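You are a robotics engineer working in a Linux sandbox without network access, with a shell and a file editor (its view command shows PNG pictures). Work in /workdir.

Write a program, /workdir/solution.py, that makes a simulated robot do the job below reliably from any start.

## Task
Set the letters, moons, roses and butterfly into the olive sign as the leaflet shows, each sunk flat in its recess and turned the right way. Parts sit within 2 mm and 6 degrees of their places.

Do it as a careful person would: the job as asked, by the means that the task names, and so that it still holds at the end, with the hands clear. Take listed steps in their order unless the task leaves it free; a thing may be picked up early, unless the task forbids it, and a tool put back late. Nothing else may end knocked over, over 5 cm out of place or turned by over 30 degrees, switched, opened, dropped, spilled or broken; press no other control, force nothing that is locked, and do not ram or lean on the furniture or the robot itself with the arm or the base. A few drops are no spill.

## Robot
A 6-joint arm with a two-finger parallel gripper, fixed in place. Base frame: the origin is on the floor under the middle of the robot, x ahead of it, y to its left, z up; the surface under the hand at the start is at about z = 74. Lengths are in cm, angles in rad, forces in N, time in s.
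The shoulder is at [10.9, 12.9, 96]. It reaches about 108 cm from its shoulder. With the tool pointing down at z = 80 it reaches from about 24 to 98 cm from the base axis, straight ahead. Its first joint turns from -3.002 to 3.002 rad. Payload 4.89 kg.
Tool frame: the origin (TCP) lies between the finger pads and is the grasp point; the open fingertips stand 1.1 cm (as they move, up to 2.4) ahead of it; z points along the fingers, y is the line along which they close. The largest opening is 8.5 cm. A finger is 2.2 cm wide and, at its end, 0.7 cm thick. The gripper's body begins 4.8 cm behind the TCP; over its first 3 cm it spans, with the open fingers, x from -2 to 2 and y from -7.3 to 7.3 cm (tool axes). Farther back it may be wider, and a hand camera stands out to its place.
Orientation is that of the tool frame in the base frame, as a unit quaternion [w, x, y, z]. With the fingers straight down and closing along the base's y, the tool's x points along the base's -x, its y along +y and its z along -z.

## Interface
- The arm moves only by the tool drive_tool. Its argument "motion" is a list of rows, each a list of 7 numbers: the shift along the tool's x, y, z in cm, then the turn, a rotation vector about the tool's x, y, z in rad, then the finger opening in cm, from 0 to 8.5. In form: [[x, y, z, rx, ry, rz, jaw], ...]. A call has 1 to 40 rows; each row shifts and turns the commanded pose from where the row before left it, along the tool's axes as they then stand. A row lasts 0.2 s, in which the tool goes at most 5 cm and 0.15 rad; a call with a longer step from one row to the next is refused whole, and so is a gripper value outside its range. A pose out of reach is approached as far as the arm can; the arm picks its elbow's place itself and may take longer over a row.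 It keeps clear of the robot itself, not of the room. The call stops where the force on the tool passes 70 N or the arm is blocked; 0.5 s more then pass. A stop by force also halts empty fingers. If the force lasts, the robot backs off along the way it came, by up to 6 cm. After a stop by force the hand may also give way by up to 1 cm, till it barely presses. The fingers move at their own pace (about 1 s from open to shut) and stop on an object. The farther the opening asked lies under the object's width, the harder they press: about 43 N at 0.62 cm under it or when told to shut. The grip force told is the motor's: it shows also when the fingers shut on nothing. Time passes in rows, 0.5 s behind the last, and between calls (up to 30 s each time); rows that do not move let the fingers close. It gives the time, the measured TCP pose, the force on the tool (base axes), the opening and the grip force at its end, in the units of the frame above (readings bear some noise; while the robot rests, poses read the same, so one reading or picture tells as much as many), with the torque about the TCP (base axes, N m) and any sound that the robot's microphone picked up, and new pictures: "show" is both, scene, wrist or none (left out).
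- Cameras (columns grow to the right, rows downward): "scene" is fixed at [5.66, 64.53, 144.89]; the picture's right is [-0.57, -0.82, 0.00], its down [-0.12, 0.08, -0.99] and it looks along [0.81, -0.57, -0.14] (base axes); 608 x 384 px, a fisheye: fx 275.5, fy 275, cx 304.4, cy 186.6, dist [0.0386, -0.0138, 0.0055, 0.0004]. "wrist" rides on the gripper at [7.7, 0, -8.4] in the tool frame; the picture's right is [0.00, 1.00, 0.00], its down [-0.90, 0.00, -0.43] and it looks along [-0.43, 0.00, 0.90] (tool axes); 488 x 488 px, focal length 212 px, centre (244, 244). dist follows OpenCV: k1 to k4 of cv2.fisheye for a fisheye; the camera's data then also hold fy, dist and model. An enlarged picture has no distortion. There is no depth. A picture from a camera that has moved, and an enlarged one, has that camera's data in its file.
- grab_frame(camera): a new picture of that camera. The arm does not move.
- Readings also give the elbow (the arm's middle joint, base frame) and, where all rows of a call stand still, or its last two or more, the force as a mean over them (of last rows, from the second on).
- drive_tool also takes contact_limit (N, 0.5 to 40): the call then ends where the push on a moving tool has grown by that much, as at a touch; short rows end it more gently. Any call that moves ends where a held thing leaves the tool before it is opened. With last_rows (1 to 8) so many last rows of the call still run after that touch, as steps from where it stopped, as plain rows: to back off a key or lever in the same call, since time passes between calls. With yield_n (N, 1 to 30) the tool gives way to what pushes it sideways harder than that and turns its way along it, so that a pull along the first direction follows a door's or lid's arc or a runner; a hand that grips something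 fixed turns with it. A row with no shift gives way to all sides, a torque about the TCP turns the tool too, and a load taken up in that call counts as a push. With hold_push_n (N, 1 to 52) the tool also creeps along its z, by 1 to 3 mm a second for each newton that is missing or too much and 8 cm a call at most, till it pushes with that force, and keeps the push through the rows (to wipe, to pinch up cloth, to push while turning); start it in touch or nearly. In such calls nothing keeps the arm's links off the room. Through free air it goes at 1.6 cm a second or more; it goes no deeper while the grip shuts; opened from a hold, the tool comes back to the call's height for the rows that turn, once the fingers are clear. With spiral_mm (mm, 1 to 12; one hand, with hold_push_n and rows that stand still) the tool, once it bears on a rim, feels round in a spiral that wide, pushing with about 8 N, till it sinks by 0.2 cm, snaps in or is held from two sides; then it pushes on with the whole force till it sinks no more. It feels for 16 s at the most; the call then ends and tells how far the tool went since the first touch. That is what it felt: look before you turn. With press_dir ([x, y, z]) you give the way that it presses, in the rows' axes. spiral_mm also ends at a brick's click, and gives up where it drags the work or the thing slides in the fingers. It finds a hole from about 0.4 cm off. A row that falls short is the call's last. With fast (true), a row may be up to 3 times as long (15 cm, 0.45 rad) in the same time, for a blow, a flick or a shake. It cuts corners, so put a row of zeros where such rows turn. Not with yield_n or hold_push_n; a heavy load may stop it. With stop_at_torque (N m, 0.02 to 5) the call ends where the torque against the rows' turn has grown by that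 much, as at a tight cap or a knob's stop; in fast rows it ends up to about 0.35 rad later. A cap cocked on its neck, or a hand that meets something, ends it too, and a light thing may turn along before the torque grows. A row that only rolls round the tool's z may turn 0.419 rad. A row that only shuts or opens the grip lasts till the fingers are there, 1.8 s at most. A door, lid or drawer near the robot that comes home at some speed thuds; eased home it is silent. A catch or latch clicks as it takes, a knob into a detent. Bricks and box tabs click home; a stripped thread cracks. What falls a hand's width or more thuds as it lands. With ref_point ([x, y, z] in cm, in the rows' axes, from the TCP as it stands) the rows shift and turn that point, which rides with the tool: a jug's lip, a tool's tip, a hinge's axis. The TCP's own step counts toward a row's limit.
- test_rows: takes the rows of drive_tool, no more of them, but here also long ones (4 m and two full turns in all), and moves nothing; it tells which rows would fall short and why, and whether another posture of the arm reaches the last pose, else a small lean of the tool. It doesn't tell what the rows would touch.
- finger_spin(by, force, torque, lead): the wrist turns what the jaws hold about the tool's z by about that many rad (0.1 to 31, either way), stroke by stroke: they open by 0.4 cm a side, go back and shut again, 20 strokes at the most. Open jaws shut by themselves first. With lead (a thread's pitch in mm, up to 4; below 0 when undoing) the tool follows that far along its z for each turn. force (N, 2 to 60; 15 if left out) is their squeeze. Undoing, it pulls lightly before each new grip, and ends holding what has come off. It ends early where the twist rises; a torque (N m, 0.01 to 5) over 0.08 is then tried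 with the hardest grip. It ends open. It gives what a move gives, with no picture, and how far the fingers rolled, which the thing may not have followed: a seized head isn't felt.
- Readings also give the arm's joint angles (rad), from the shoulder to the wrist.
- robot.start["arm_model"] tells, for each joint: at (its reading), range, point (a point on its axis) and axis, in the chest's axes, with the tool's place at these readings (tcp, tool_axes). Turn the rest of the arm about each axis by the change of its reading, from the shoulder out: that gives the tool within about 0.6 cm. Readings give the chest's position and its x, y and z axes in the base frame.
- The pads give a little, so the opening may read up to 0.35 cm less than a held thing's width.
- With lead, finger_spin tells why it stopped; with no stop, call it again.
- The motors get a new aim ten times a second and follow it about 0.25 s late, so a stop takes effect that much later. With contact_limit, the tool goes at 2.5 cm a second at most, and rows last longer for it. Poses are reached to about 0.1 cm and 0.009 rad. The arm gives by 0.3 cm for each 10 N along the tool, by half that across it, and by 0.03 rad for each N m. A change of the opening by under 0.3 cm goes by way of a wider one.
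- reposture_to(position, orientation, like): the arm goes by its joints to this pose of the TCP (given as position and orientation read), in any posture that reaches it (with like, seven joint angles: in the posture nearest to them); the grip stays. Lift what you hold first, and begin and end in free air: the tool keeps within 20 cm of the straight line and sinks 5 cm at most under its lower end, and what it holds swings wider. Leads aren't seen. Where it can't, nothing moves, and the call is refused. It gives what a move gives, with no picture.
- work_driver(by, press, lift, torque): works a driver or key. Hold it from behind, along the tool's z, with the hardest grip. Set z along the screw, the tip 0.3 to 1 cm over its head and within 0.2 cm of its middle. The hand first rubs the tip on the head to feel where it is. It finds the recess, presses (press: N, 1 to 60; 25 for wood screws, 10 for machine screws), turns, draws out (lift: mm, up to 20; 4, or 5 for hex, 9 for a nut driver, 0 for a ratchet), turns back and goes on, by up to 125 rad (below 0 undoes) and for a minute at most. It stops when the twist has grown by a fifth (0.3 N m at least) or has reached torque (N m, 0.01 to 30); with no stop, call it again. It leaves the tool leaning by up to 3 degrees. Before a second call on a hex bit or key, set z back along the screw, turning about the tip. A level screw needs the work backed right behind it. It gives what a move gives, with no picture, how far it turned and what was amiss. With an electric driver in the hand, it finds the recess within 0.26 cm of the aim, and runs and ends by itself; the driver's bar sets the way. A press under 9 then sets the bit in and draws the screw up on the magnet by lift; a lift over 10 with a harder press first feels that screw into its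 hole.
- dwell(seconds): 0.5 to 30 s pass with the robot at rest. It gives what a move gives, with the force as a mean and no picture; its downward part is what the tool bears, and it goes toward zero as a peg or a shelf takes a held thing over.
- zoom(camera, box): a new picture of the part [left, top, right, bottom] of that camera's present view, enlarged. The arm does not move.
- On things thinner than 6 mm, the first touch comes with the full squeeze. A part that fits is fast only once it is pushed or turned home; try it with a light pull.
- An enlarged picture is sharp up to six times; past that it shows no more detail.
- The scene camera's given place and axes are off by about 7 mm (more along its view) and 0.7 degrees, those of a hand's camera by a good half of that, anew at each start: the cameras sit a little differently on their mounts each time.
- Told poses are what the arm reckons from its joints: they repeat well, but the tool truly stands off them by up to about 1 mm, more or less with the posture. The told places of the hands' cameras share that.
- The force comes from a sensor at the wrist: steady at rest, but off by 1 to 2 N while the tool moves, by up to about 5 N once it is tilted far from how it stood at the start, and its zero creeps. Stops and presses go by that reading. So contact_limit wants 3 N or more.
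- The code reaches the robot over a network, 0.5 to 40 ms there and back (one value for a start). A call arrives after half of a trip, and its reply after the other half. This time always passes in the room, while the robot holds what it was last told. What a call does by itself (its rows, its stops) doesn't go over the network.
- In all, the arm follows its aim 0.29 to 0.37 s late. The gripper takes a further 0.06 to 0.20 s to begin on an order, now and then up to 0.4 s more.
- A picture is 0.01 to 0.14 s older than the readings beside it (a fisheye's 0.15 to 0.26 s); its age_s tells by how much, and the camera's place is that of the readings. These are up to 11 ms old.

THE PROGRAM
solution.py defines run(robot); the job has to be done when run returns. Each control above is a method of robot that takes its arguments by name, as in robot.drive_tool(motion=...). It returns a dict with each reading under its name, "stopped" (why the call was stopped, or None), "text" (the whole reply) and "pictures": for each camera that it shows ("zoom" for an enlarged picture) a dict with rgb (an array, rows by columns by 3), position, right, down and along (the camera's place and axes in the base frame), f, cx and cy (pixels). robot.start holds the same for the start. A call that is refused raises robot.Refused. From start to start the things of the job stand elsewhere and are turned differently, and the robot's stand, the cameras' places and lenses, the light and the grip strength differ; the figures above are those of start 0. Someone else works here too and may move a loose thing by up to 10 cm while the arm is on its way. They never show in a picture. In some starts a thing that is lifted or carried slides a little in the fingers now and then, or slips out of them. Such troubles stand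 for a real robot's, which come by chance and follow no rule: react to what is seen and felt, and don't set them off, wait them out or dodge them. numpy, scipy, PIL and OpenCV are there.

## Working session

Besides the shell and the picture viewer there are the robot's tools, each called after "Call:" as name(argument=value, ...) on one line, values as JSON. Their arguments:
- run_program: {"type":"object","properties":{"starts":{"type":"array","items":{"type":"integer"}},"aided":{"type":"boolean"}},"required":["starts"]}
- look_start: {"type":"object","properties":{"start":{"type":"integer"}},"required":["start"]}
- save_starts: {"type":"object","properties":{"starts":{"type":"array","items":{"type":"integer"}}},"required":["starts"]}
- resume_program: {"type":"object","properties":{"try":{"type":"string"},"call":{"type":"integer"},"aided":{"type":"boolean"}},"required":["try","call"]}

Start 0 reads:
t: 0.0
position: [55.89, -4.54, 108.79]
orientation: [0.0, -0.001, 1.0, 0.0]
force: [0.0, 0.0, 0.0]
wrist_torque: [0.0, 0.0, 0.0]
finger_gap: 8.52
gripper_force: 0.1
joint angles: [-0.361, -0.012, 0.0, 1.724, 1.712, 1.571, -0.363]
elbow: [5.69, 0.8, 138.48]
chest position: [-0.0, 0.01, 96.0]
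chest axes: [[1.0, 0.0, 0.0], [0.0, 1.0, 0.0], [0.0, 0.0, 1.0]]
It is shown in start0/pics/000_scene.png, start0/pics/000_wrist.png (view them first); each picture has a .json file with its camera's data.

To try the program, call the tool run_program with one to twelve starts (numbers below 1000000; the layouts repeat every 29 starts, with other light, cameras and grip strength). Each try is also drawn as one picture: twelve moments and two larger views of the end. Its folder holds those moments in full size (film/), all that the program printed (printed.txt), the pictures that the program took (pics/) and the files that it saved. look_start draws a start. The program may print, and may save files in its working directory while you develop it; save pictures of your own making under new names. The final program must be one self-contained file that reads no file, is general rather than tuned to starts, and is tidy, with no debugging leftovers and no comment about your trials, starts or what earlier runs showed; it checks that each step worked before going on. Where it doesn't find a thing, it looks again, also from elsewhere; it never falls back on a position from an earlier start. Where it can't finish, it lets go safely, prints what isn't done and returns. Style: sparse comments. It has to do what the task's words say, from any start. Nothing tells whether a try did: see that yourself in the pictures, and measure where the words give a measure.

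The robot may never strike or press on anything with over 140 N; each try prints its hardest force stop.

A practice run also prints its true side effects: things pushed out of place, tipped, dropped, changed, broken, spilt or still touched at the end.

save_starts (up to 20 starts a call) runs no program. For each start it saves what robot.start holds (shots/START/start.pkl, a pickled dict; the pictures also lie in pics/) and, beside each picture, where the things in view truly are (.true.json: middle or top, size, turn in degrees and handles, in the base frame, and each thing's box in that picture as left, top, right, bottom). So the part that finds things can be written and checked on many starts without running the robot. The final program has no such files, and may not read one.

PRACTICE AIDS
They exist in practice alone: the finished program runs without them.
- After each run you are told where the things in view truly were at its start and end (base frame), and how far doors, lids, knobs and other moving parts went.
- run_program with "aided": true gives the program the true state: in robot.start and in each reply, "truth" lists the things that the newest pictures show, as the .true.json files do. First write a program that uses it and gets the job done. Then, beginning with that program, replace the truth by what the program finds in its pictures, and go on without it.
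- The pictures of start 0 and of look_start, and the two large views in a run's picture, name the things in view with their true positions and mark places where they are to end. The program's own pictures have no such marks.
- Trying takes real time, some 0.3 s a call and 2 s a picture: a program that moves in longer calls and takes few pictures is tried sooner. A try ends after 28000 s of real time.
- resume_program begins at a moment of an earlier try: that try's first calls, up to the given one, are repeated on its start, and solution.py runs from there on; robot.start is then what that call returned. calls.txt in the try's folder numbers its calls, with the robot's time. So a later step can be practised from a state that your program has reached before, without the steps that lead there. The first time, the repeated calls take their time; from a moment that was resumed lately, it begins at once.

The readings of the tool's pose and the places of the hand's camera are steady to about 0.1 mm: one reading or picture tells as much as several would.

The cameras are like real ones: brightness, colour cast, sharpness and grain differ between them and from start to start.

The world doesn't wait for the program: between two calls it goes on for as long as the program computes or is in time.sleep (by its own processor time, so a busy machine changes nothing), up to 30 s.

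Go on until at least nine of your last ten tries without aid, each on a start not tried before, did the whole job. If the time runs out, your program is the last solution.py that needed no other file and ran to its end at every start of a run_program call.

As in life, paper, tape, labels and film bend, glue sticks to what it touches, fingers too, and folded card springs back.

```bash
cd /workdir; ls -laR . | head -50; cat start0/pics/*.json; nproc; free -g; python3 -c "import cv2, numpy, scipy; print(cv2.__version__, numpy.__version__, scipy.__version__)"
```

```text
.:
total 16
drwxr-xr-x  4 agent agent 4096 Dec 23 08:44 .
drwxr-xr-x 22 root  root  4096 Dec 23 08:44 ..
drwxr-xr-x  2 agent agent 4096 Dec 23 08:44 pics
drwxr-xr-x  3 agent agent 4096 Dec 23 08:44 start0

./pics:
total 8
drwxr-xr-x 2 agent agent 4096 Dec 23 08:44 .
drwxr-xr-x 4 agent agent 4096 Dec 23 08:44 ..

./start0:
total 12
drwxr-xr-x 3 agent agent 4096 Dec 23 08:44 .
drwxr-xr-x 4 agent agent 4096 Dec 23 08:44 ..
drwxr-xr-x 2 agent agent 4096 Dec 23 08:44 pics

./start0/pics:
total 772
drwxr-xr-x 2 agent agent   4096 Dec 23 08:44 .
drwxr-xr-x 3 agent agent   4096 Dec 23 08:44 ..
-rw-r--r-- 1 agent agent    272 Jan  1  1970 000_scene.json
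-rw-r--r-- 1 agent agent 388247 Jan  1  1970 000_scene.png
-rw-r--r-- 1 agent agent    190 Jan  1  1970 000_wrist.json
-rw-r--r-- 1 agent agent 384510 Jan  1  1970 000_wrist.png
{"position": [5.66, 64.53, 144.89], "right": [-0.5737, -0.8191, 0.0], "down": [-0.1169, 0.0818, -0.9898], "along": [0.8107, -0.5678, -0.1427], "f": 275.5, "cx": 304.4, "cy": 186.6, "fy": 275.0, "dist": [0.0386, -0.0138, 0.0055, 0.0004], "model": "fisheye", "age_s": 0.228}{"position": [48.11, -4.51, 117.21], "right": [-0.0012, 1.0, 0.0001], "down": [0.9024, 0.001, 0.431], "along": [0.431, 0.0006, -0.9024], "f": 212.0, "cx": 244.0, "cy": 244.0, "age_s": 0.037}2
               total        used        free      shared  buff/cache   available
Mem:               3           0           3           0           0           3
Swap:              0           0           0
4.12.0 2.3.5 1.16.1
```

View /workdir/start0/pics/000_scene.png

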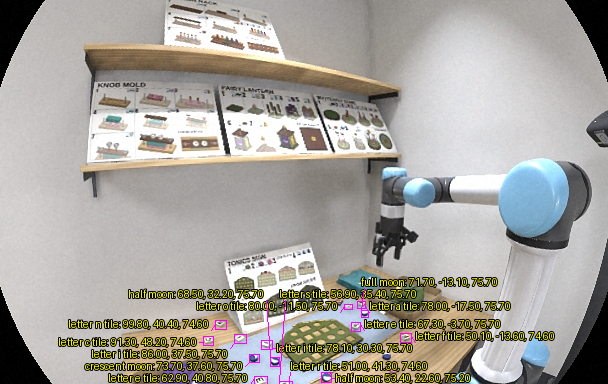

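View /workdir/start0/pics/000_wrist.png

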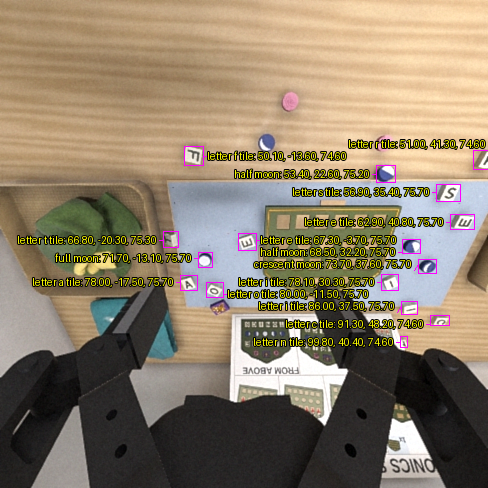

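Call:
save_starts(starts=[0,1,2,3,4,5,6,7,8,9])

```text
shots/0: start.pkl, pics/000_scene.true.json, pics/000_wrist.true.json
shots/1: start.pkl, pics/000_scene.true.json, pics/000_wrist.true.json
shots/2: start.pkl, pics/000_scene.true.json, pics/000_wrist.true.json
shots/3: start.pkl, pics/000_scene.true.json, pics/000_wrist.true.json
shots/4: start.pkl, pics/000_scene.true.json, pics/000_wrist.true.json
shots/5: start.pkl, pics/000_scene.true.json, pics/000_wrist.true.json
shots/6: start.pkl, pics/000_scene.true.json, pics/000_wrist.true.json
shots/7: start.pkl, pics/000_scene.true.json, pics/000_wrist.true.json
shots/8: start.pkl, pics/000_scene.true.json, pics/000_wrist.true.json
shots/9: start.pkl, pics/000_scene.true.json, pics/000_wrist.true.json
```

Call:
look_start(start=1)

```text
t: 0.0
position: [48.31, 37.07, 109.01]
orientation: [0.001, -0.001, 1.0, 0.0]
force: [0.0, 0.0, 0.0]
wrist_torque: [0.0, 0.0, 0.0]
finger_gap: 8.52
gripper_force: 0.1
joint angles: [0.48, 0.134, 0.0, 1.562, 1.698, 1.571, 0.478]
elbow: [10.7, 3.2, 138.1]
chest position: [-0.01, -0.0, 96.02]
chest axes: [[1.0, 0.0, 0.0], [0.0, 1.0, 0.0], [0.0, 0.0, 1.0]]
pictures: runs/002_start1/pics/000_scene.png, runs/002_start1/pics/000_wrist.png
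```

```bash
cd /workdir; ls -R shots/0; cat shots/0/pics/000_wrist.true.json; echo; cat shots/0/pics/000_scene.true.json; echo; python3 -c "
import pickle
s=pickle.load(open('shots/0/start.pkl','rb'))
for k,v in s.items():
    if k!='pictures': print(k,':',v)
    else:
        for c,p in v.items(): print(c,{a:(b if a!='rgb' else b.shape) for a,b in p.items()})
"
```

```text
shots/0:
pics
start.pkl

shots/0/pics:
000_scene.json
000_scene.png
000_scene.true.json
000_wrist.json
000_wrist.png
000_wrist.true.json
{"time_s": 0.0, "things": [{"name": "letter f tile", "centre": [50.1, -13.6, 74.6], "size": [2.6, 3.0, 1.3], "yaw": -13.0, "tilt": 0, "foot_top_z": [74.0, 75.3], "box": [184, 146, 203, 165]}, {"name": "letter a tile", "centre": [78.0, -17.5, 75.7], "size": [2.6, 3.0, 1.3], "yaw": 108.0, "tilt": 0, "foot_top_z": [75.1, 76.4], "box": [180, 275, 197, 290]}, {"name": "letter e tile", "centre": [62.9, 40.8, 75.7], "size": [2.6, 3.0, 1.3], "yaw": 176.0, "tilt": 0, "foot_top_z": [75.1, 76.4], "box": [450, 214, 474, 229]}, {"name": "letter r tile", "centre": [51.0, 41.3, 74.6], "size": [2.6, 3.0, 1.3], "yaw": 82.0, "tilt": 0, "foot_top_z": [74.0, 75.3], "box": [473, 150, 488, 169]}, {"name": "letter i tile", "centre": [78.1, 30.3, 75.7], "size": [2.6, 3.0, 1.3], "yaw": -58.0, "tilt": 0, "foot_top_z": [75.1, 76.4], "box": [381, 274, 398, 290]}, {"name": "letter e tile", "centre": [67.3, -3.7, 75.7], "size": [2.6, 3.0, 1.3], "yaw": -161.0, "tilt": 0, "foot_top_z": [75.1, 76.4], "box": [238, 233, 256, 250]}, {"name": "letter t tile", "centre": [66.8, -20.3, 75.3], "size": [2.6, 3.0, 1.3], "yaw": -179.0, "tilt": 36, "foot_top_z": [73.9, 76.8], "box": [163, 231, 178, 247]}, {"name": "letter o tile", "centre": [80.0, -11.5, 75.7], "size": [2.6, 3.0, 1.3], "yaw": -31.0, "tilt": 0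, "foot_top_z": [75.1, 76.4], "box": [206, 282, 223, 297]}, {"name": "letter n tile", "centre": [99.8, 40.4, 74.6], "size": [2.6, 3.0, 1.3], "yaw": -60.0, "tilt": 0, "foot_top_z": [74.0, 75.3], "box": [400, 336, 407, 347]}, {"name": "letter i tile", "centre": [86.0, 37.5, 75.7], "size": [2.6, 3.0, 1.3], "yaw": 16.0, "tilt": 0, "foot_top_z": [75.1, 76.4], "box": [401, 301, 417, 314]}, {"name": "letter c tile", "centre": [91.3, 48.2, 74.6], "size": [2.6, 3.0, 1.3], "yaw": -3.0, "tilt": 0, "foot_top_z": [74.0, 75.3], "box": [430, 315, 449, 325]}, {"name": "letter s tile", "centre": [56.9, 35.4, 75.7], "size": [2.6, 3.0, 1.3], "yaw": 87.0, "tilt": 0, "foot_top_z": [75.1, 76.4], "box": [436, 184, 460, 201]}, {"name": "crescent moon", "centre": [73.7, 37.6, 75.7], "size": [3.0, 3.0, 1.3], "yaw": -94.0, "tilt": 0, "foot_top_z": [75.1, 76.4], "box": [418, 259, 436, 273]}, {"name": "half moon", "centre": [53.4, 22.6, 75.2], "size": [3.0, 3.0, 1.3], "yaw": 146.0, "tilt": 29, "foot_top_z": [73.7, 76.8], "box": [376, 165, 395, 182]}, {"name": "full moon", "centre": [71.7, -13.1, 75.7], "size": [3.0, 3.0, 1.3], "yaw": 157.0, "tilt": 0, "foot_top_z": [75.1, 76.4], "box": [198, 252, 212, 267]}, {"name": "half moon", "centre": [68.5, 32.2, 75.7], "size": [3.0, 3.0, 1.3], "yaw": 123.0, "tilt": 0, "foot_top_z": [75.1, 76.4], "box": [402, 239, 420, 253]}]}
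{"time_s": 0.0, "things": [{"name": "letter f tile", "centre": [50.1, -13.6, 74.6], "size": [2.6, 3.0, 1.3], "yaw": -13.0, "tilt": 0, "foot_top_z": [74.0, 75.3], "box": [400, 333, 411, 342]}, {"name": "letter a tile", "centre": [78.0, -17.5, 75.7], "size": [2.6, 3.0, 1.3], "yaw": 108.0, "tilt": 0, "foot_top_z": [75.1, 76.4], "box": [357, 301, 365, 308]}, {"name": "letter e tile", "centre": [62.9, 40.8, 75.7], "size": [2.6, 3.0, 1.3], "yaw": 176.0, "tilt": 0, "foot_top_z": [75.1, 76.4], "box": [254, 376, 267, 387]}, {"name": "letter r tile", "centre": [51.0, 41.3, 74.6], "size": [2.6, 3.0, 1.3], "yaw": 82.0, "tilt": 0, "foot_top_z": [74.0, 75.3], "box": [272, 403, 286, 416]}, {"name": "letter i tile", "centre": [78.1, 30.3, 75.7], "size": [2.6, 3.0, 1.3], "yaw": -58.0, "tilt": 0, "foot_top_z": [75.1, 76.4], "box": [261, 340, 272, 349]}, {"name": "letter e tile", "centre": [67.3, -3.7, 75.7], "size": [2.6, 3.0, 1.3], "yaw": -161.0, "tilt": 0, "foot_top_z": [75.1, 76.4], "box": [351, 322, 360, 331]}, {"name": "letter t tile", "centre": [66.8, -20.3, 75.3], "size": [2.6, 3.0, 1.3], "yaw": -179.0, "tilt": 36, "foot_top_z": [73.9, 76.8]}, {"name": "letter o tile", "centre": [80.0, -11.5, 75.7], "size": [2.6, 3.0, 1.3], "yaw": -31.0, "tilt": 0, "foot_top_z": [75.1, 76.4], "box": [344, 304, 352, 309]}, {"name": "letter n tile", "centre": [99.8, 40.4, 74.6], "size": [2.6, 3.0, 1.3], "yaw": -60.0, "tilt": 0, "foot_top_z": [74.0, 75.3], "box": [215, 320, 226, 329]}, {"name": "letter i tile", "centre": [86.0, 37.5, 75.7], "size": [2.6, 3.0, 1.3], "yaw": 16.0, "tilt": 0, "foot_top_z": [75.1, 76.4], "box": [234, 334, 246, 343]}, {"name": "letter c tile", "centre": [91.3, 48.2, 74.6], "size": [2.6, 3.0, 1.3], "yaw": -3.0, "tilt": 0, "foot_top_z": [74.0, 75.3], "box": [203, 336, 213, 345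]}, {"name": "letter s tile", "centre": [56.9, 35.4, 75.7], "size": [2.6, 3.0, 1.3], "yaw": 87.0, "tilt": 0, "foot_top_z": [75.1, 76.4], "box": [279, 381, 292, 393]}, {"name": "crescent moon", "centre": [73.7, 37.6, 75.7], "size": [3.0, 3.0, 1.3], "yaw": -94.0, "tilt": 0, "foot_top_z": [75.1, 76.4], "box": [249, 354, 259, 362]}, {"name": "half moon", "centre": [53.4, 22.6, 75.2], "size": [3.0, 3.0, 1.3], "yaw": 146.0, "tilt": 29, "foot_top_z": [73.7, 76.8], "box": [321, 372, 331, 382]}, {"name": "full moon", "centre": [71.7, -13.1, 75.7], "size": [3.0, 3.0, 1.3], "yaw": 157.0, "tilt": 0, "foot_top_z": [75.1, 76.4], "box": [361, 310, 368, 317]}, {"name": "half moon", "centre": [68.5, 32.2, 75.7], "size": [3.0, 3.0, 1.3], "yaw": 123.0, "tilt": 0, "foot_top_z": [75.1, 76.4], "box": [270, 357, 279, 366]}]}
stopped : None
text : t: 0.0
position: [55.89, -4.54, 108.79]
orientation: [0.0, -0.001, 1.0, 0.0]
force: [0.0, 0.0, 0.0]
wrist_torque: [0.0, 0.0, 0.0]
finger_gap: 8.52
gripper_force: 0.1
joint angles: [-0.361, -0.012, 0.0, 1.724, 1.712, 1.571, -0.363]
elbow: [5.69, 0.8, 138.48]
chest position: [-0.0, 0.01, 96.0]
chest axes: [[1.0, 0.0, 0.0], [0.0, 1.0, 0.0], [0.0, 0.0, 1.0]]
t : 0.0
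position : [55.89, -4.54, 108.79]
orientation : [0.0, -0.001, 1.0, 0.0]
force : [0.0, 0.0, 0.0]
wrist_torque : [0.0, 0.0, 0.0]
finger_gap : 8.52
gripper_force : 0.1
joint angles : [-0.361, -0.012, 0.0, 1.724, 1.712, 1.571, -0.363]
elbow : [5.69, 0.8, 138.48]
chest position : [-0.0, 0.01, 96.0]
chest axes : [[1.0, 0.0, 0.0], [0.0, 1.0, 0.0], [0.0, 0.0, 1.0]]
scene {'position': array([  5.66,  64.53, 144.89]), 'right': array([-0.5737, -0.8191,  0.    ]), 'down': array([-0.1169,  0.0818, -0.9898]), 'along': array([ 0.8107, -0.5678, -0.1427]), 'f': 275.5, 'cx': 304.4, 'cy': 186.6, 'fy': 275.0, 'dist': array([ 0.0386, -0.0138,  0.0055,  0.0004]), 'model': 'fisheye', 'age_s': 0.228, 'rgb': (384, 608, 3)}
wrist {'position': array([ 48.11,  -4.51, 117.21]), 'right': array([-1.2e-03,  1.0e+00,  1.0e-04]), 'down': array([0.9024, 0.001 , 0.431 ]), 'along': array([ 4.310e-01,  6.000e-04, -9.024e-01]), 'f': 212.0, 'cx': 244.0, 'cy': 244.0, 'age_s': 0.037, 'rgb': (488, 488, 3)}
arm_model : {'at': [-0.36128, -0.01274, 0.0, 1.72456, 1.71217, 1.57097, -0.36338], 'range': [[-2.96706, 2.96706], [-1.65806, 1.95477], [0.0, 0.0], [0.03491, 2.86234], [-1.15192, 4.76475], [-2.96706, 2.96706], [-3.05433, 3.05433]], 'point': [[6.0, 0.0, 0.0], [10.88, 12.91, 0.0], [10.88, 12.91, 0.0], [5.74, 0.85, 42.5], [42.05, -12.87, 36.99], [46.54, -0.99, 36.99], [55.89, -4.53, 26.99]], 'axis': [[0.0, 0.0, 1.0], [0.3535, 0.9354, 0.0], [0.0, 0.0, 0.0], [0.3535, 0.9354, 0.0], [-0.3535, -0.9354, 0.0], [-0.9354, 0.3535, -0.0004], [0.0003, -0.0003, -1.0]], 'slides': [False, False, False, False, False, False, False], 'tcp': [55.9, -4.54, 12.79], 'tool_axes': [[-1.0, -0.0021, -0.0003], [-0.0021, 1.0, -0.0003], [0.0003, -0.0003, -1.0]]}
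```

View /workdir/shots/0/pics/000_wrist.png

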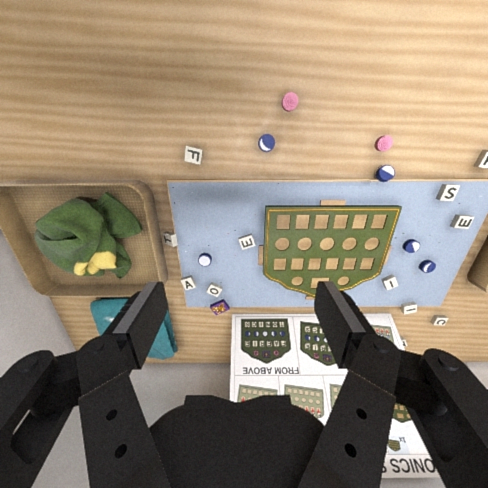

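View /workdir/runs/002_start1/pics/000_wrist.png

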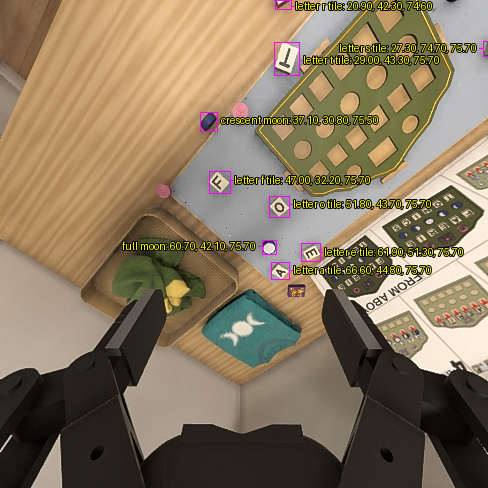

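View /workdir/runs/002_start1/pics/000_scene.png

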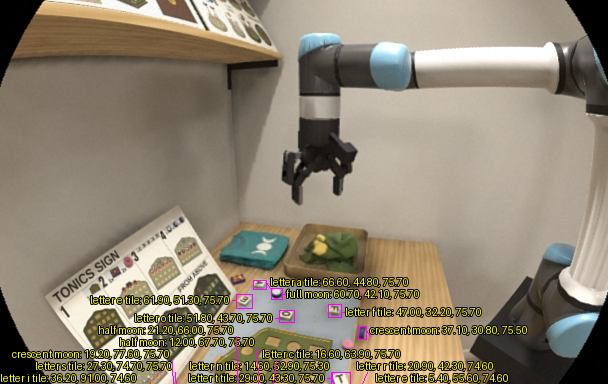

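```bash
cd /workdir; mkdir -p dev; cat > dev/mont.py <<'E'
import sys, cv2, numpy as np
def mont(files,out,cols=3,scale=1.0):
    ims=[cv2.imread(f) if isinstance(f,str) else f for f in files]
    if scale!=1: ims=[cv2.resize(i,None,fx=scale,fy=scale,interpolation=cv2.INTER_AREA if scale<1 else cv2.INTER_CUBIC) for i in ims]
    h=max(i.shape[0] for i in ims); w=max(i.shape[1] for i in ims)
    rows=(len(ims)+cols-1)//cols
    M=np.zeros((rows*h,cols*w,3),np.uint8)
    for k,i in enumerate(ims):
        M[k//cols*h:k//cols*h+i.shape[0],k%cols*w:k%cols*w+i.shape[1]]=i
    cv2.imwrite(out,M)
if __name__=='__main__':
    mont(sys.argv[4:],sys.argv[1],int(sys.argv[2]),float(sys.argv[3]))
E
python3 dev/mont.py dev/m1.png 3 1 shots/{1,2,3,4,5,6,7,8,9}/pics/000_wrist.png; python3 dev/mont.py dev/m2.png 3 0.9 shots/{1,2,3,4,5,6,7,8,9}/pics/000_scene.png
```

```text
(no output)
```

View /workdir/dev/m1.png

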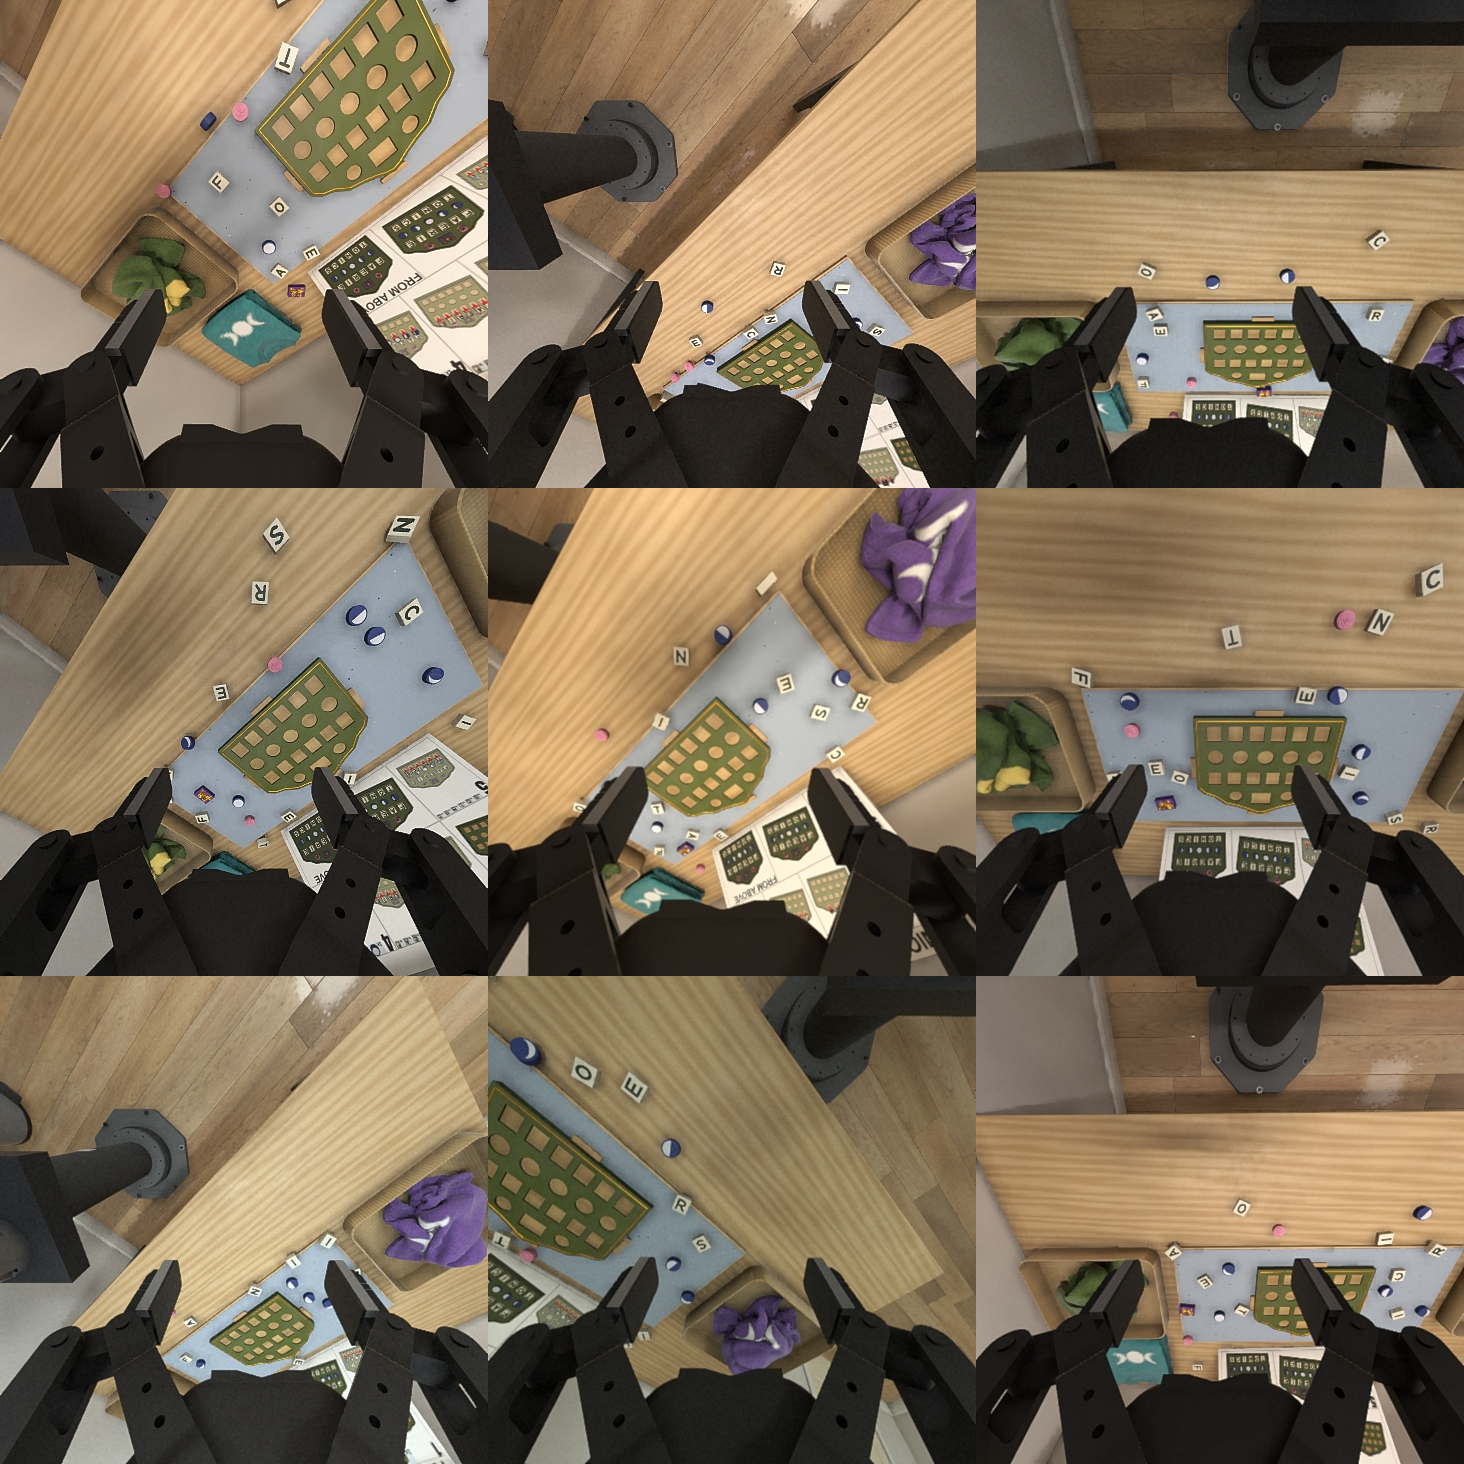

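View /workdir/dev/m2.png

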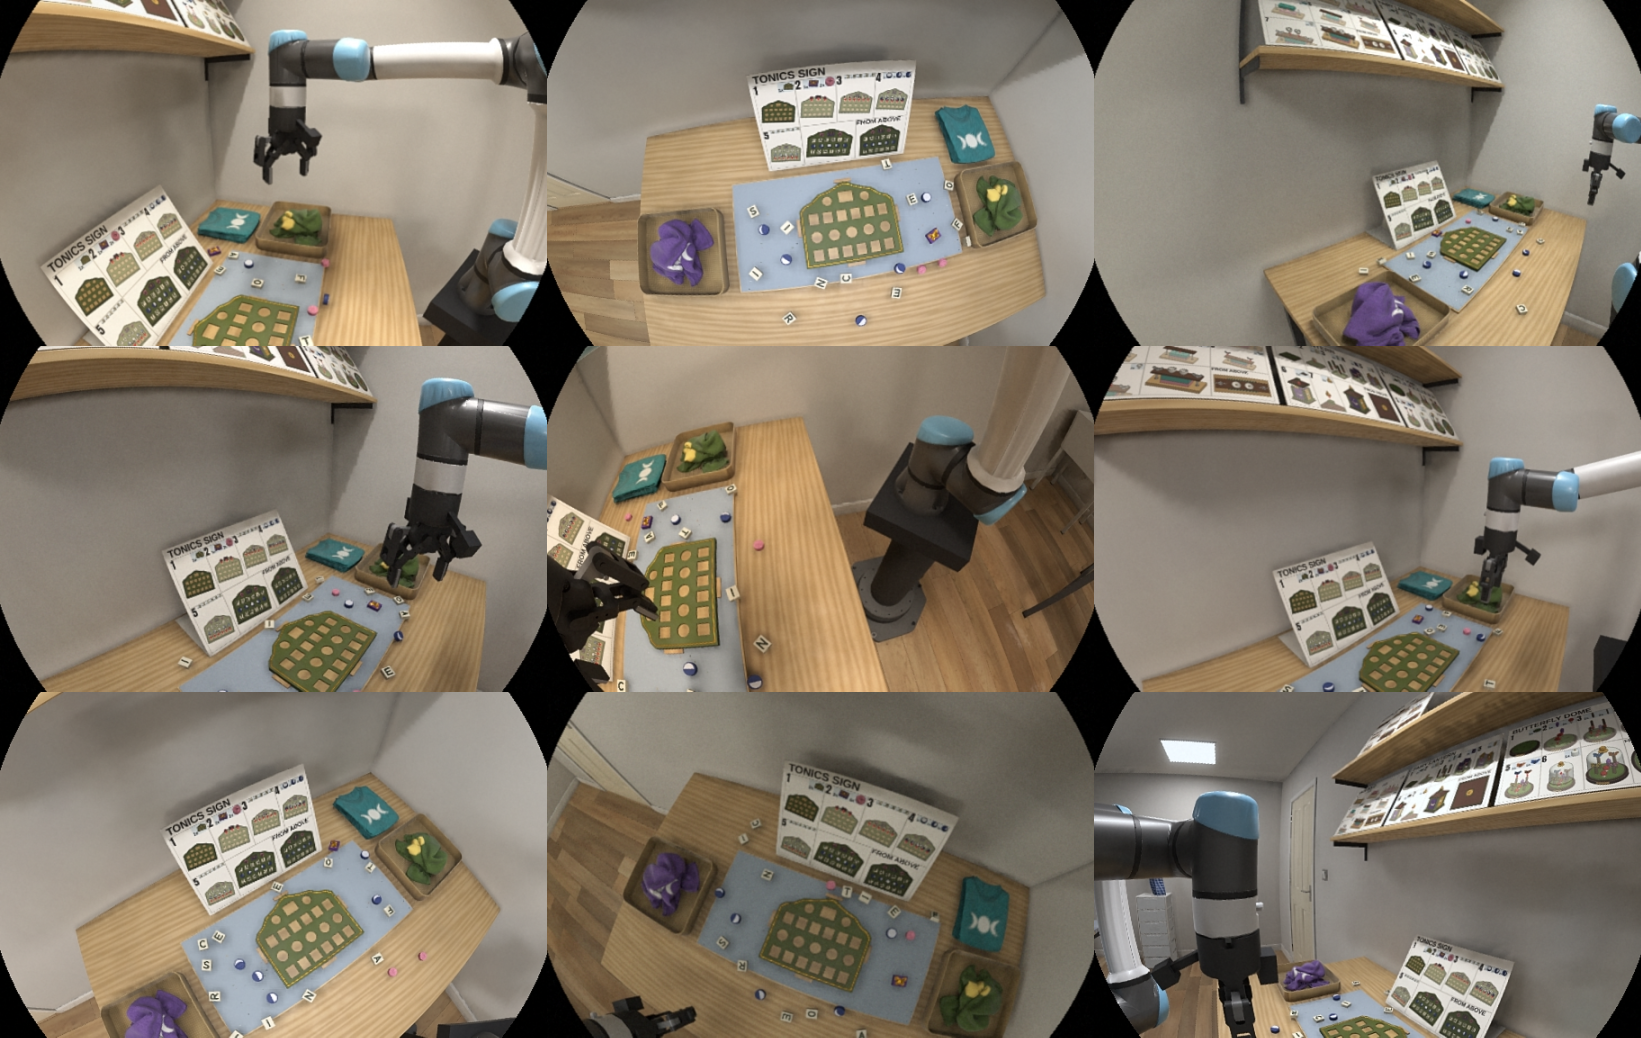

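Call:
save_starts(starts=[10,11,12,13,14,15,16,17,18,19,20,21,22,23,24,25,26,27,28])

```text
shots/10: start.pkl, pics/000_scene.true.json, pics/000_wrist.true.json
shots/11: start.pkl, pics/000_scene.true.json, pics/000_wrist.true.json
shots/12: start.pkl, pics/000_scene.true.json, pics/000_wrist.true.json
shots/13: start.pkl, pics/000_scene.true.json, pics/000_wrist.true.json
shots/14: start.pkl, pics/000_scene.true.json, pics/000_wrist.true.json
shots/15: start.pkl, pics/000_scene.true.json, pics/000_wrist.true.json
shots/16: start.pkl, pics/000_scene.true.json, pics/000_wrist.true.json
shots/17: start.pkl, pics/000_scene.true.json, pics/000_wrist.true.json
shots/18: start.pkl, pics/000_scene.true.json, pics/000_wrist.true.json
shots/19: start.pkl, pics/000_scene.true.json, pics/000_wrist.true.json
shots/20: start.pkl, pics/000_scene.true.json, pics/000_wrist.true.json
shots/21: start.pkl, pics/000_scene.true.json, pics/000_wrist.true.json
shots/22: start.pkl, pics/000_scene.true.json, pics/000_wrist.true.json
shots/23: start.pkl, pics/000_scene.true.json, pics/000_wrist.true.json
shots/24: start.pkl, pics/000_scene.true.json, pics/000_wrist.true.json
shots/25: start.pkl, pics/000_scene.true.json, pics/000_wrist.true.json
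shots/26: start.pkl, pics/000_scene.true.json, pics/000_wrist.true.json
shots/27: start.pkl, pics/000_scene.true.json, pics/000_wrist.true.json
shots/28: start.pkl, pics/000_scene.true.json, pics/000_wrist.true.json
```

```bash
cd /workdir; cat > dev/truth.py <<'E'
import json,pickle,numpy as np
for s in range(29):
    T={}
    for c in ('wrist','scene'):
        for t in json.load(open(f'shots/{s}/pics/000_{c}.true.json'))['things']:
            T[(t['name'],tuple(t['centre']))]=t
    st=pickle.load(open(f'shots/{s}/start.pkl','rb'))
    w=st['pictures']['wrist']
    print(s,len(T),'pos',st['position'],'q',st['orientation'],'f',w['f'],w['rgb'].shape,'camoff',np.round(w['position']-st['position'],1),np.round(w['along'],2), 'r max %.0f'%max([np.hypot(*t['centre'][:2]) for t in T.values()]+[0]), 'rmin %.0f'%min([np.hypot(*t['centre'][:2]) for t in T.values()]+[200]))
    print('     ',[(t['name'],t['tilt'],t['foot_top_z']) for t in T.values() if t['tilt']>2])
    names=set(t['name'] for t in T.values() if 'letter' not in t['name'] and 'moon' not in t['name'])
    if names: print(names)
E
sleep 1; python3 dev/truth.py
```

```text
0 16 pos [55.89, -4.54, 108.79] q [0.0, -0.001, 1.0, 0.0] f 212.0 (488, 488, 3) camoff [-7.8  0.   8.4] [ 0.43  0.   -0.9 ] r max 108 rmin 52
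      [('letter t tile', 36, [73.9, 76.8]), ('half moon', 29, [73.7, 76.8])]
1 16 pos [48.31, 37.07, 109.01] q [0.001, -0.001, 1.0, 0.0] f 212.0 (488, 488, 3) camoff [-7.8 -0.1  8.4] [ 0.43  0.   -0.9 ] r max 98 rmin 47
      [('letter n tile', 90, [74.0, 76.6]), ('crescent moon', 90, [73.7, 77.2])]
2 16 pos [2.32, 50.33, 105.55] q [0.0, 0.0, 1.0, 0.0] f 212.0 (488, 488, 3) camoff [-7.8 -0.1  8.4] [ 0.43  0.   -0.9 ] r max 96 rmin 54
      [('letter a tile', 90, [74.0, 76.6])]
3 16 pos [36.09, -26.42, 103.42] q [0.0, 0.0, 1.0, 0.0] f 212.0 (488, 488, 3) camoff [-7.6 -0.1  8.4] [ 0.43 -0.   -0.9 ] r max 98 rmin 45
      [('letter n tile', 27, [73.9, 76.6])]
4 16 pos [33.99, 40.54, 106.22] q [-0.001, 0.0, 1.0, 0.0] f 212.0 (488, 488, 3) camoff [-7.7  0.1  8.4] [ 0.43 -0.   -0.9 ] r max 97 rmin 47
      [('letter t tile', 19, [73.9, 76.5]), ('letter n tile', 33, [73.9, 77.1])]
5 16 pos [22.32, 60.41, 106.9] q [0.0, 0.0, 1.0, 0.0] f 212.0 (488, 488, 3) camoff [-7.7 -0.1  8.4] [ 0.43 -0.   -0.9 ] r max 91 rmin 55
      [('letter i tile', 90, [74.0, 76.6]), ('half moon', 24, [73.9, 76.4])]
6 16 pos [53.33, 10.0, 102.06] q [0.0, 0.0, 1.0, 0.0] f 212.0 (488, 488, 3) camoff [-7.6 -0.1  8.4] [ 0.43 -0.   -0.9 ] r max 106 rmin 48
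      []
7 16 pos [-9.6, 52.77, 108.97] q [0.0, 0.0, 1.0, 0.001] f 212.0 (488, 488, 3) camoff [-7.5 -0.   8.4] [ 0.43  0.   -0.9 ] r max 91 rmin 51
      []
8 16 pos [36.94, -33.63, 102.47] q [0.0, 0.0, 1.0, 0.001] f 212.0 (488, 488, 3) camoff [-7.6  0.1  8.4] [ 0.43  0.   -0.9 ] r max 103 rmin 54
      [('letter f tile', 37, [73.9, 76.8])]
9 16 pos [41.37, -18.72, 106.72] q [-0.001, 0.0, 1.0, -0.002] f 212.0 (488, 488, 3) camoff [-7.7  0.1  8.5] [ 0.43 -0.   -0.9 ] r max 106 rmin 52
      []
10 16 pos [48.83, 36.16, 102.96] q [0.0, 0.0, 1.0, 0.0] f 212.0 (488, 488, 3) camoff [-7.6  0.   8.4] [ 0.43 -0.   -0.9 ] r max 98 rmin 41
      [('half moon', 30, [73.6, 76.9])]
11 16 pos [39.31, 19.25, 100.47] q [-0.001, 0.001, 1.0, 0.0] f 212.0 (488, 488, 3) camoff [-7.7 -0.1  8.4] [ 0.43 -0.   -0.9 ] r max 96 rmin 45
      [('letter s tile', 90, [74.0, 76.6]), ('half moon', 40, [73.6, 77.2])]
12 16 pos [45.37, 27.89, 102.49] q [0.0, 0.0, 1.0, 0.0] f 212.0 (488, 488, 3) camoff [-7.8  0.1  8.4] [ 0.43 -0.   -0.9 ] r max 106 rmin 56
      []
13 16 pos [12.01, 58.99, 106.36] q [0.0, 0.0, 1.0, 0.0] f 212.0 (488, 488, 3) camoff [-7.7 -0.1  8.4] [ 0.43 -0.   -0.9 ] r max 100 rmin 44
      []
14 16 pos [40.81, 26.18, 103.98] q [0.0, 0.0, 1.0, 0.0] f 212.0 (488, 488, 3) camoff [-7.7 -0.1  8.4] [ 0.43 -0.   -0.9 ] r max 99 rmin 44
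      [('letter e tile', 39, [73.9, 76.6]), ('letter e tile', 90, [74.0, 76.6])]
15 16 pos [22.45, 39.37, 102.89] q [0.0, 0.0, 1.0, 0.001] f 212.0 (488, 488, 3) camoff [-7.5  0.   8.4] [ 0.43  0.   -0.9 ] r max 99 rmin 40
      [('letter r tile', 90, [74.0, 76.6])]
16 16 pos [53.55, 16.49, 104.07] q [0.0, 0.0, 1.0, 0.002] f 212.0 (488, 488, 3) camoff [-7.8 -0.1  8.4] [ 0.43  0.   -0.9 ] r max 101 rmin 54
      [('letter r tile', 44, [73.9, 76.7]), ('letter t tile', 32, [73.9, 76.4])]
17 16 pos [19.42, 52.99, 109.23] q [0.0, 0.0, 1.0, 0.0] f 212.0 (488, 488, 3) camoff [-7.7  0.1  8.4] [ 0.43  0.   -0.9 ] r max 100 rmin 50
      [('letter e tile', 24, [73.9, 76.5])]
18 16 pos [-8.47, 44.02, 109.78] q [0.001, 0.0, 1.0, 0.001] f 212.0 (488, 488, 3) camoff [-7.7  0.1  8.4] [ 0.43  0.   -0.9 ] r max 106 rmin 49
      [('letter a tile', 45, [73.9, 76.7]), ('letter e tile', 23, [73.9, 76.7]), ('letter i tile', 35, [73.9, 77.1]), ('letter c tile', 38, [73.9, 77.0]), ('letter s tile', 24, [73.9, 76.7])]
19 16 pos [53.62, 16.27, 101.24] q [-0.001, -0.001, 1.0, 0.002] f 212.0 (488, 488, 3) camoff [-7.7 -0.2  8.4] [ 0.43  0.   -0.9 ] r max 97 rmin 52
      [('letter a tile', 31, [73.9, 77.1]), ('letter c tile', 26, [73.9, 76.8])]
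20 16 pos [50.65, -0.7, 101.61] q [0.0, -0.001, 1.0, 0.0] f 212.0 (488, 488, 3) camoff [-7.7 -0.1  8.4] [ 0.43  0.   -0.9 ] r max 106 rmin 48
      [('letter i tile', 38, [73.9, 77.4])]
21 16 pos [58.62, 6.96, 105.69] q [0.0, 0.0, 1.0, 0.0] f 212.0 (488, 488, 3) camoff [-7.8 -0.   8.4] [ 0.43  0.   -0.9 ] r max 94 rmin 46
      []
22 16 pos [-6.62, 47.36, 106.0] q [0.0, 0.0, 1.0, 0.0] f 212.0 (488, 488, 3) camoff [-7.6 -0.   8.5] [ 0.43 -0.   -0.9 ] r max 94 rmin 45
      [('letter e tile', 28, [73.9, 76.6]), ('letter r tile', 28, [73.9, 76.6])]
23 16 pos [34.63, -35.58, 102.3] q [0.0, -0.001, 1.0, 0.0] f 212.0 (488, 488, 3) camoff [-7.8 -0.1  8.4] [ 0.43  0.   -0.9 ] r max 104 rmin 56
      []
24 16 pos [45.77, 35.83, 103.64] q [0.0, 0.0, 1.0, 0.001] f 212.0 (488, 488, 3) camoff [-7.7 -0.1  8.4] [ 0.43  0.   -0.9 ] r max 96 rmin 47
      [('letter a tile', 90, [74.0, 76.6]), ('letter c tile', 25, [73.9, 76.7])]
25 16 pos [54.82, 6.0, 106.84] q [0.0, 0.0, 1.0, 0.0] f 212.0 (488, 488, 3) camoff [-7.7 -0.   8.3] [ 0.43 -0.   -0.9 ] r max 97 rmin 46
      [('letter e tile', 21, [73.9, 76.5])]
26 16 pos [6.69, 44.99, 107.58] q [0.0, 0.0, 1.0, 0.0] f 212.0 (488, 488, 3) camoff [-7.6 -0.   8.4] [ 0.43 -0.   -0.9 ] r max 101 rmin 45
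      [('letter o tile', 33, [73.9, 77.1])]
27 16 pos [53.28, 14.51, 106.76] q [-0.001, 0.0, 1.0, 0.0] f 212.0 (488, 488, 3) camoff [-7.8  0.1  8.4] [ 0.43  0.   -0.9 ] r max 92 rmin 57
      [('letter e tile', 22, [73.9, 76.6])]
28 16 pos [16.66, 58.35, 109.42] q [0.001, 0.0, 1.0, 0.001] f 212.0 (488, 488, 3) camoff [-7.6 -0.1  8.4] [ 0.43  0.   -0.9 ] r max 94 rmin 54
      [('letter a tile', 22, [73.9, 76.6]), ('half moon', 44, [73.5, 77.4])]
```

```bash
cd /workdir; cat > dev/base.py <<'E'
import time
import numpy as np
import cv2
from scipy.spatial.transform import Rotation as Rot

def rmat(q):
    return Rot.from_quat([q[1],q[2],q[3],q[0]]).as_matrix()
def down(yaw, lean=0.0):
    R=np.diag([-1.0,1,-1])
    return Rot.from_euler('z',yaw).as_matrix()@Rot.from_euler('y',-lean).as_matrix()@R
class Arm:
    def __init__(s,robot):
        s.r=robot; s.take(robot.start); s.jaw=8.5
    def take(s,o):
        s.o=o; s.p=np.array(o['position'],float); s.R=rmat(o['orientation']); return o
    def rows(s,way,step=4.5,turn=0.14):
        p,R=s.p,s.R; out=[]
        for q,Q,j in way:
            q=np.array(q,float)
            rv=Rot.from_matrix(R.T@Q).as_rotvec()
            n=max(1,int(np.ceil(max(np.linalg.norm(q-p)/step,np.linalg.norm(rv)/turn))))
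            d=(q-p)/n
            for i in range(n):
                out.append([*(R.T@d),*(rv/n),j]); R=R@Rot.from_rotvec(rv/n).as_matrix()
            p=q
        return [[float(x) for x in r] for r in out]
    def go(s,p,R,jaw=None,**k):
        if jaw is not None: s.jaw=jaw
        rows=s.rows([(p,R,s.jaw)],k.pop('step',4.5))
        for i in range(0,len(rows),40):
            s.take(s.r.drive_tool(motion=rows[i:i+40],**k))
        print('go',np.round(p,2),'->',s.p,np.round(np.degrees(Rot.from_matrix(s.R.T@R).as_rotvec()),2),s.o['stopped'],s.o['force'],s.o['t'])
        return s.o
E
cat dev/base.py > solution.py; cat >> solution.py <<'E'
import pickle
def run(robot):
    a=Arm(robot)
    print(robot.start.get('truth'))
    t0=time.time()
    a.go([72,13,100],down(0),show='wrist')
    print(a.o['text'])
    z=robot.zoom(camera='wrist',box=[122,60,366,304])
    print(z['text']); print({k:(v if k!='rgb' else v.shape) for k,v in z['pictures']['zoom'].items()})
    a.go([72,13,105],down(np.pi,-0.3),show='wrist')
    print(a.o['text'])
    a.go([78,13,108],down(0,0.6),show='wrist')
    for b in ([100,0,388,288],[100,60,244,204],[244,60,388,204],[100,150,244,294],[244,150,388,294]):
        z=robot.zoom(camera='wrist',box=b)
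    print(time.time()-t0)
E
```

```text
(no output)
```

Call:
run_program(starts=[0], aided=true)

```text
start 0: the program ran to its end; ended at 12 s after 9 calls; force stops 0; side effects: none; picture: runs/004_start0/film.png
truly, at the start (base frame, cm): letter f tile middle [50.1, -13.6, 74.6], turned -13.0 degrees; letter a tile middle [78.0, -17.5, 75.7], turned 108.0 degrees; letter e tile middle [62.9, 40.8, 75.7], turned 176.0 degrees; letter r tile middle [51.0, 41.3, 74.6], turned 82.0 degrees; letter i tile middle [78.1, 30.3, 75.7], turned -58.0 degrees; letter e tile middle [67.3, -3.7, 75.7], turned -161.0 degrees; letter t tile middle [66.8, -20.3, 75.3], turned -179.0 degrees; letter o tile middle [80.0, -11.5, 75.7], turned -31.0 degrees; letter n tile middle [99.8, 40.4, 74.6], turned -60.0 degrees; letter i tile middle [86.0, 37.5, 75.7], turned 16.0 degrees; letter c tile middle [91.3, 48.2, 74.6], turned -3.0 degrees; letter s tile middle [56.9, 35.4, 75.7], turned 87.0 degrees; crescent moon middle [73.7, 37.6, 75.7], turned -94.0 degrees; half moon middle [53.4, 22.6, 75.2], turned 146.0 degrees; full moon middle [71.7, -13.1, 75.7], turned 157.0 degrees; half moon middle [68.5, 32.2, 75.7], turned 123.0 degrees
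truly, at the end (base frame, cm): letter f tile middle [50.1, -13.6, 74.6], turned -13.0 degrees; letter a tile middle [78.0, -17.5, 75.7], turned 108.0 degrees; letter e tile middle [62.9, 40.8, 75.7], turned 176.0 degrees; letter r tile middle [51.0, 41.3, 74.6], turned 82.0 degrees; letter i tile middle [78.1, 30.3, 75.7], turned -58.0 degrees; letter e tile middle [67.3, -3.7, 75.7], turned -161.0 degrees; letter o tile middle [80.0, -11.5, 75.7], turned -31.0 degrees; letter n tile middle [99.8, 40.4, 74.6], turned -60.0 degrees; letter i tile middle [86.0, 37.5, 75.7], turned 16.0 degrees; letter c tile middle [91.3, 48.2, 74.6], turned -3.0 degrees; letter s tile middle [56.9, 35.4, 75.7], turned 87.0 degrees; crescent moon middle [73.7, 37.6, 75.7], turned -94.0 degrees; half moon middle [53.4, 22.6, 75.2], turned 146.0 degrees; full moon middle [71.7, -13.1, 75.7], turned 157.0 degrees; half moon middle [68.5, 32.2, 75.7], turned 123.0 degrees; crescent moon middle [48.1, -0.2, 74.6], turned -44.0 degrees
'letter i tile', 'centre': [86.0, 37.5, 75.7], 'size': [2.6, 3.0, 1.3], 'yaw': 16.0, 'tilt': 0, 'foot_top_z': [75.1, 76.4]}, {'name': 'letter c tile', 'centre': [91.3, 48.2, 74.6], 'size': [2.6, 3.0, 1.3], 'yaw': -3.0, 'tilt': 0, 'foot_top_z': [74.0, 75.3]}, {'name': 'letter s tile', 'centre': [56.9, 35.4, 75.7], 'size': [2.6, 3.0, 1.3], 'yaw': 87.0, 'tilt': 0, 'foot_top_z': [75.1, 76.4]}, {'name': 'crescent moon', 'centre': [73.7, 37.6, 75.7], 'size': [3.0, 3.0, 1.3], 'yaw': -94.0, 'tilt': 0, 'foot_top_z': [75.1, 76.4]}, {'name': 'half moon', 'centre': [53.4, 22.6, 75.2], 'size': [3.0, 3.0, 1.3], 'yaw': 146.0, 'tilt': 29, 'foot_top_z': [73.7, 76.8]}, {'name': 'full moon', 'centre': [71.7, -13.1, 75.7], 'size': [3.0, 3.0, 1.3], 'yaw': 157.0, 'tilt': 0, 'foot_top_z':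 [75.1, 76.4]}, {'name': 'half moon', 'centre': [68.5, 32.2, 75.7], 'size': [3.0, 3.0, 1.3], 'yaw': 123.0, 'tilt': 0, 'foot_top_z': [75.1, 76.4]}]
go [ 72  13 100] -> [71.98 13.03 99.91] [-0.11 -0.11  0.11] None [0.4, 0.0, -0.5] 1.9
t: 1.9
position: [71.98, 13.03, 99.91]
orientation: [-0.001, -0.001, 1.0, -0.001]
force: [0.4, 0.0, -0.5]
wrist_torque: [0.01, 0.04, 0.0]
finger_gap: 8.52
gripper_force: 0.1
joint angles: [-0.005, 0.442, 0.0, 1.395, 1.834, 1.573, -0.007]
elbow: [24.2, 0.6, 134.41]
joints allow a turn about the tool's z of: [2.967, -2.967]
chest position: [-0.0, 0.01, 96.0]
chest axes: [[1.0, 0.0001, 0.0], [-0.0001, 1.0, 0.0], [0.0, 0.0, 1.0]]
2.00 times; it has an f, cx and cy of its own
{'position': array([ 64.23,  13.06, 108.35]), 'right': array([-0.001 ,  1.    , -0.0023]), 'down': array([0.9035, 0.0019, 0.4285]), 'along': array([ 0.4285, -0.0016, -0.9035]), 'f': 423.9, 'cx': 244.0, 'cy': 368.0, 'age_s': 0.052, 'rgb': (488, 488, 3)}
go [ 72  13 105] -> [ 72.04  13.12 104.95] [ 0.61 -0.19 -4.78] None [-0.3, -0.7, -0.8] 7.2
t: 7.2
position: [72.04, 13.12, 104.95]
orientation: [-0.001, 0.988, -0.042, 0.151]
force: [-0.3, -0.7, -0.8]
wrist_torque: [0.1, -0.08, 0.02]
finger_gap: 8.52
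gripper_force: 0.0
joint angles: [0.0, 0.283, 0.0, 1.592, 2.176, 1.581, -3.058]
elbow: [17.9, 0.69, 136.8]
out of reach, approached as far as the arm can: row 23 (row 23: joint 6 at its end (1 is at the shoulder); short by 0.2 cm and 0.087 rad)
joints allow a turn about the tool's z of: [6.109, 0.0]
chest position: [-0.0, 0.01, 96.0]
chest axes: [[1.0, 0.0, 0.0], [0.0, 1.0, 0.0], [0.0, 0.0, 1.0]]
go [ 78  13 108] -> [ 78.02  13.02 107.96] [-0.15 -0.08  0.29] None [-0.1, -0.9, -0.4] 12.2
17.025312185287476
```

```bash
cd /workdir; ls runs/004_start0 runs/004_start0/pics; cat runs/004_start0/calls.txt
```

```text
runs/004_start0:
calls.txt
film
film.png
pics
printed.txt
solution.py

runs/004_start0/pics:
000_scene.json
000_scene.png
000_wrist.json
000_wrist.png
001_wrist.json
001_wrist.png
002_zoom.json
002_zoom.png
003_wrist.json
003_wrist.png
005_wrist.json
005_wrist.png
007_zoom.json
007_zoom.png
008_zoom.json
008_zoom.png
009_zoom.json
009_zoom.png
010_zoom.json
010_zoom.png
011_zoom.json
011_zoom.png
1 1.9 s drive_tool
2 1.9 s zoom
3 7.2 s drive_tool
4 12.2 s drive_tool
5 12.2 s zoom
6 12.3 s zoom
7 12.3 s zoom
8 12.3 s zoom
9 12.3 s zoom
```

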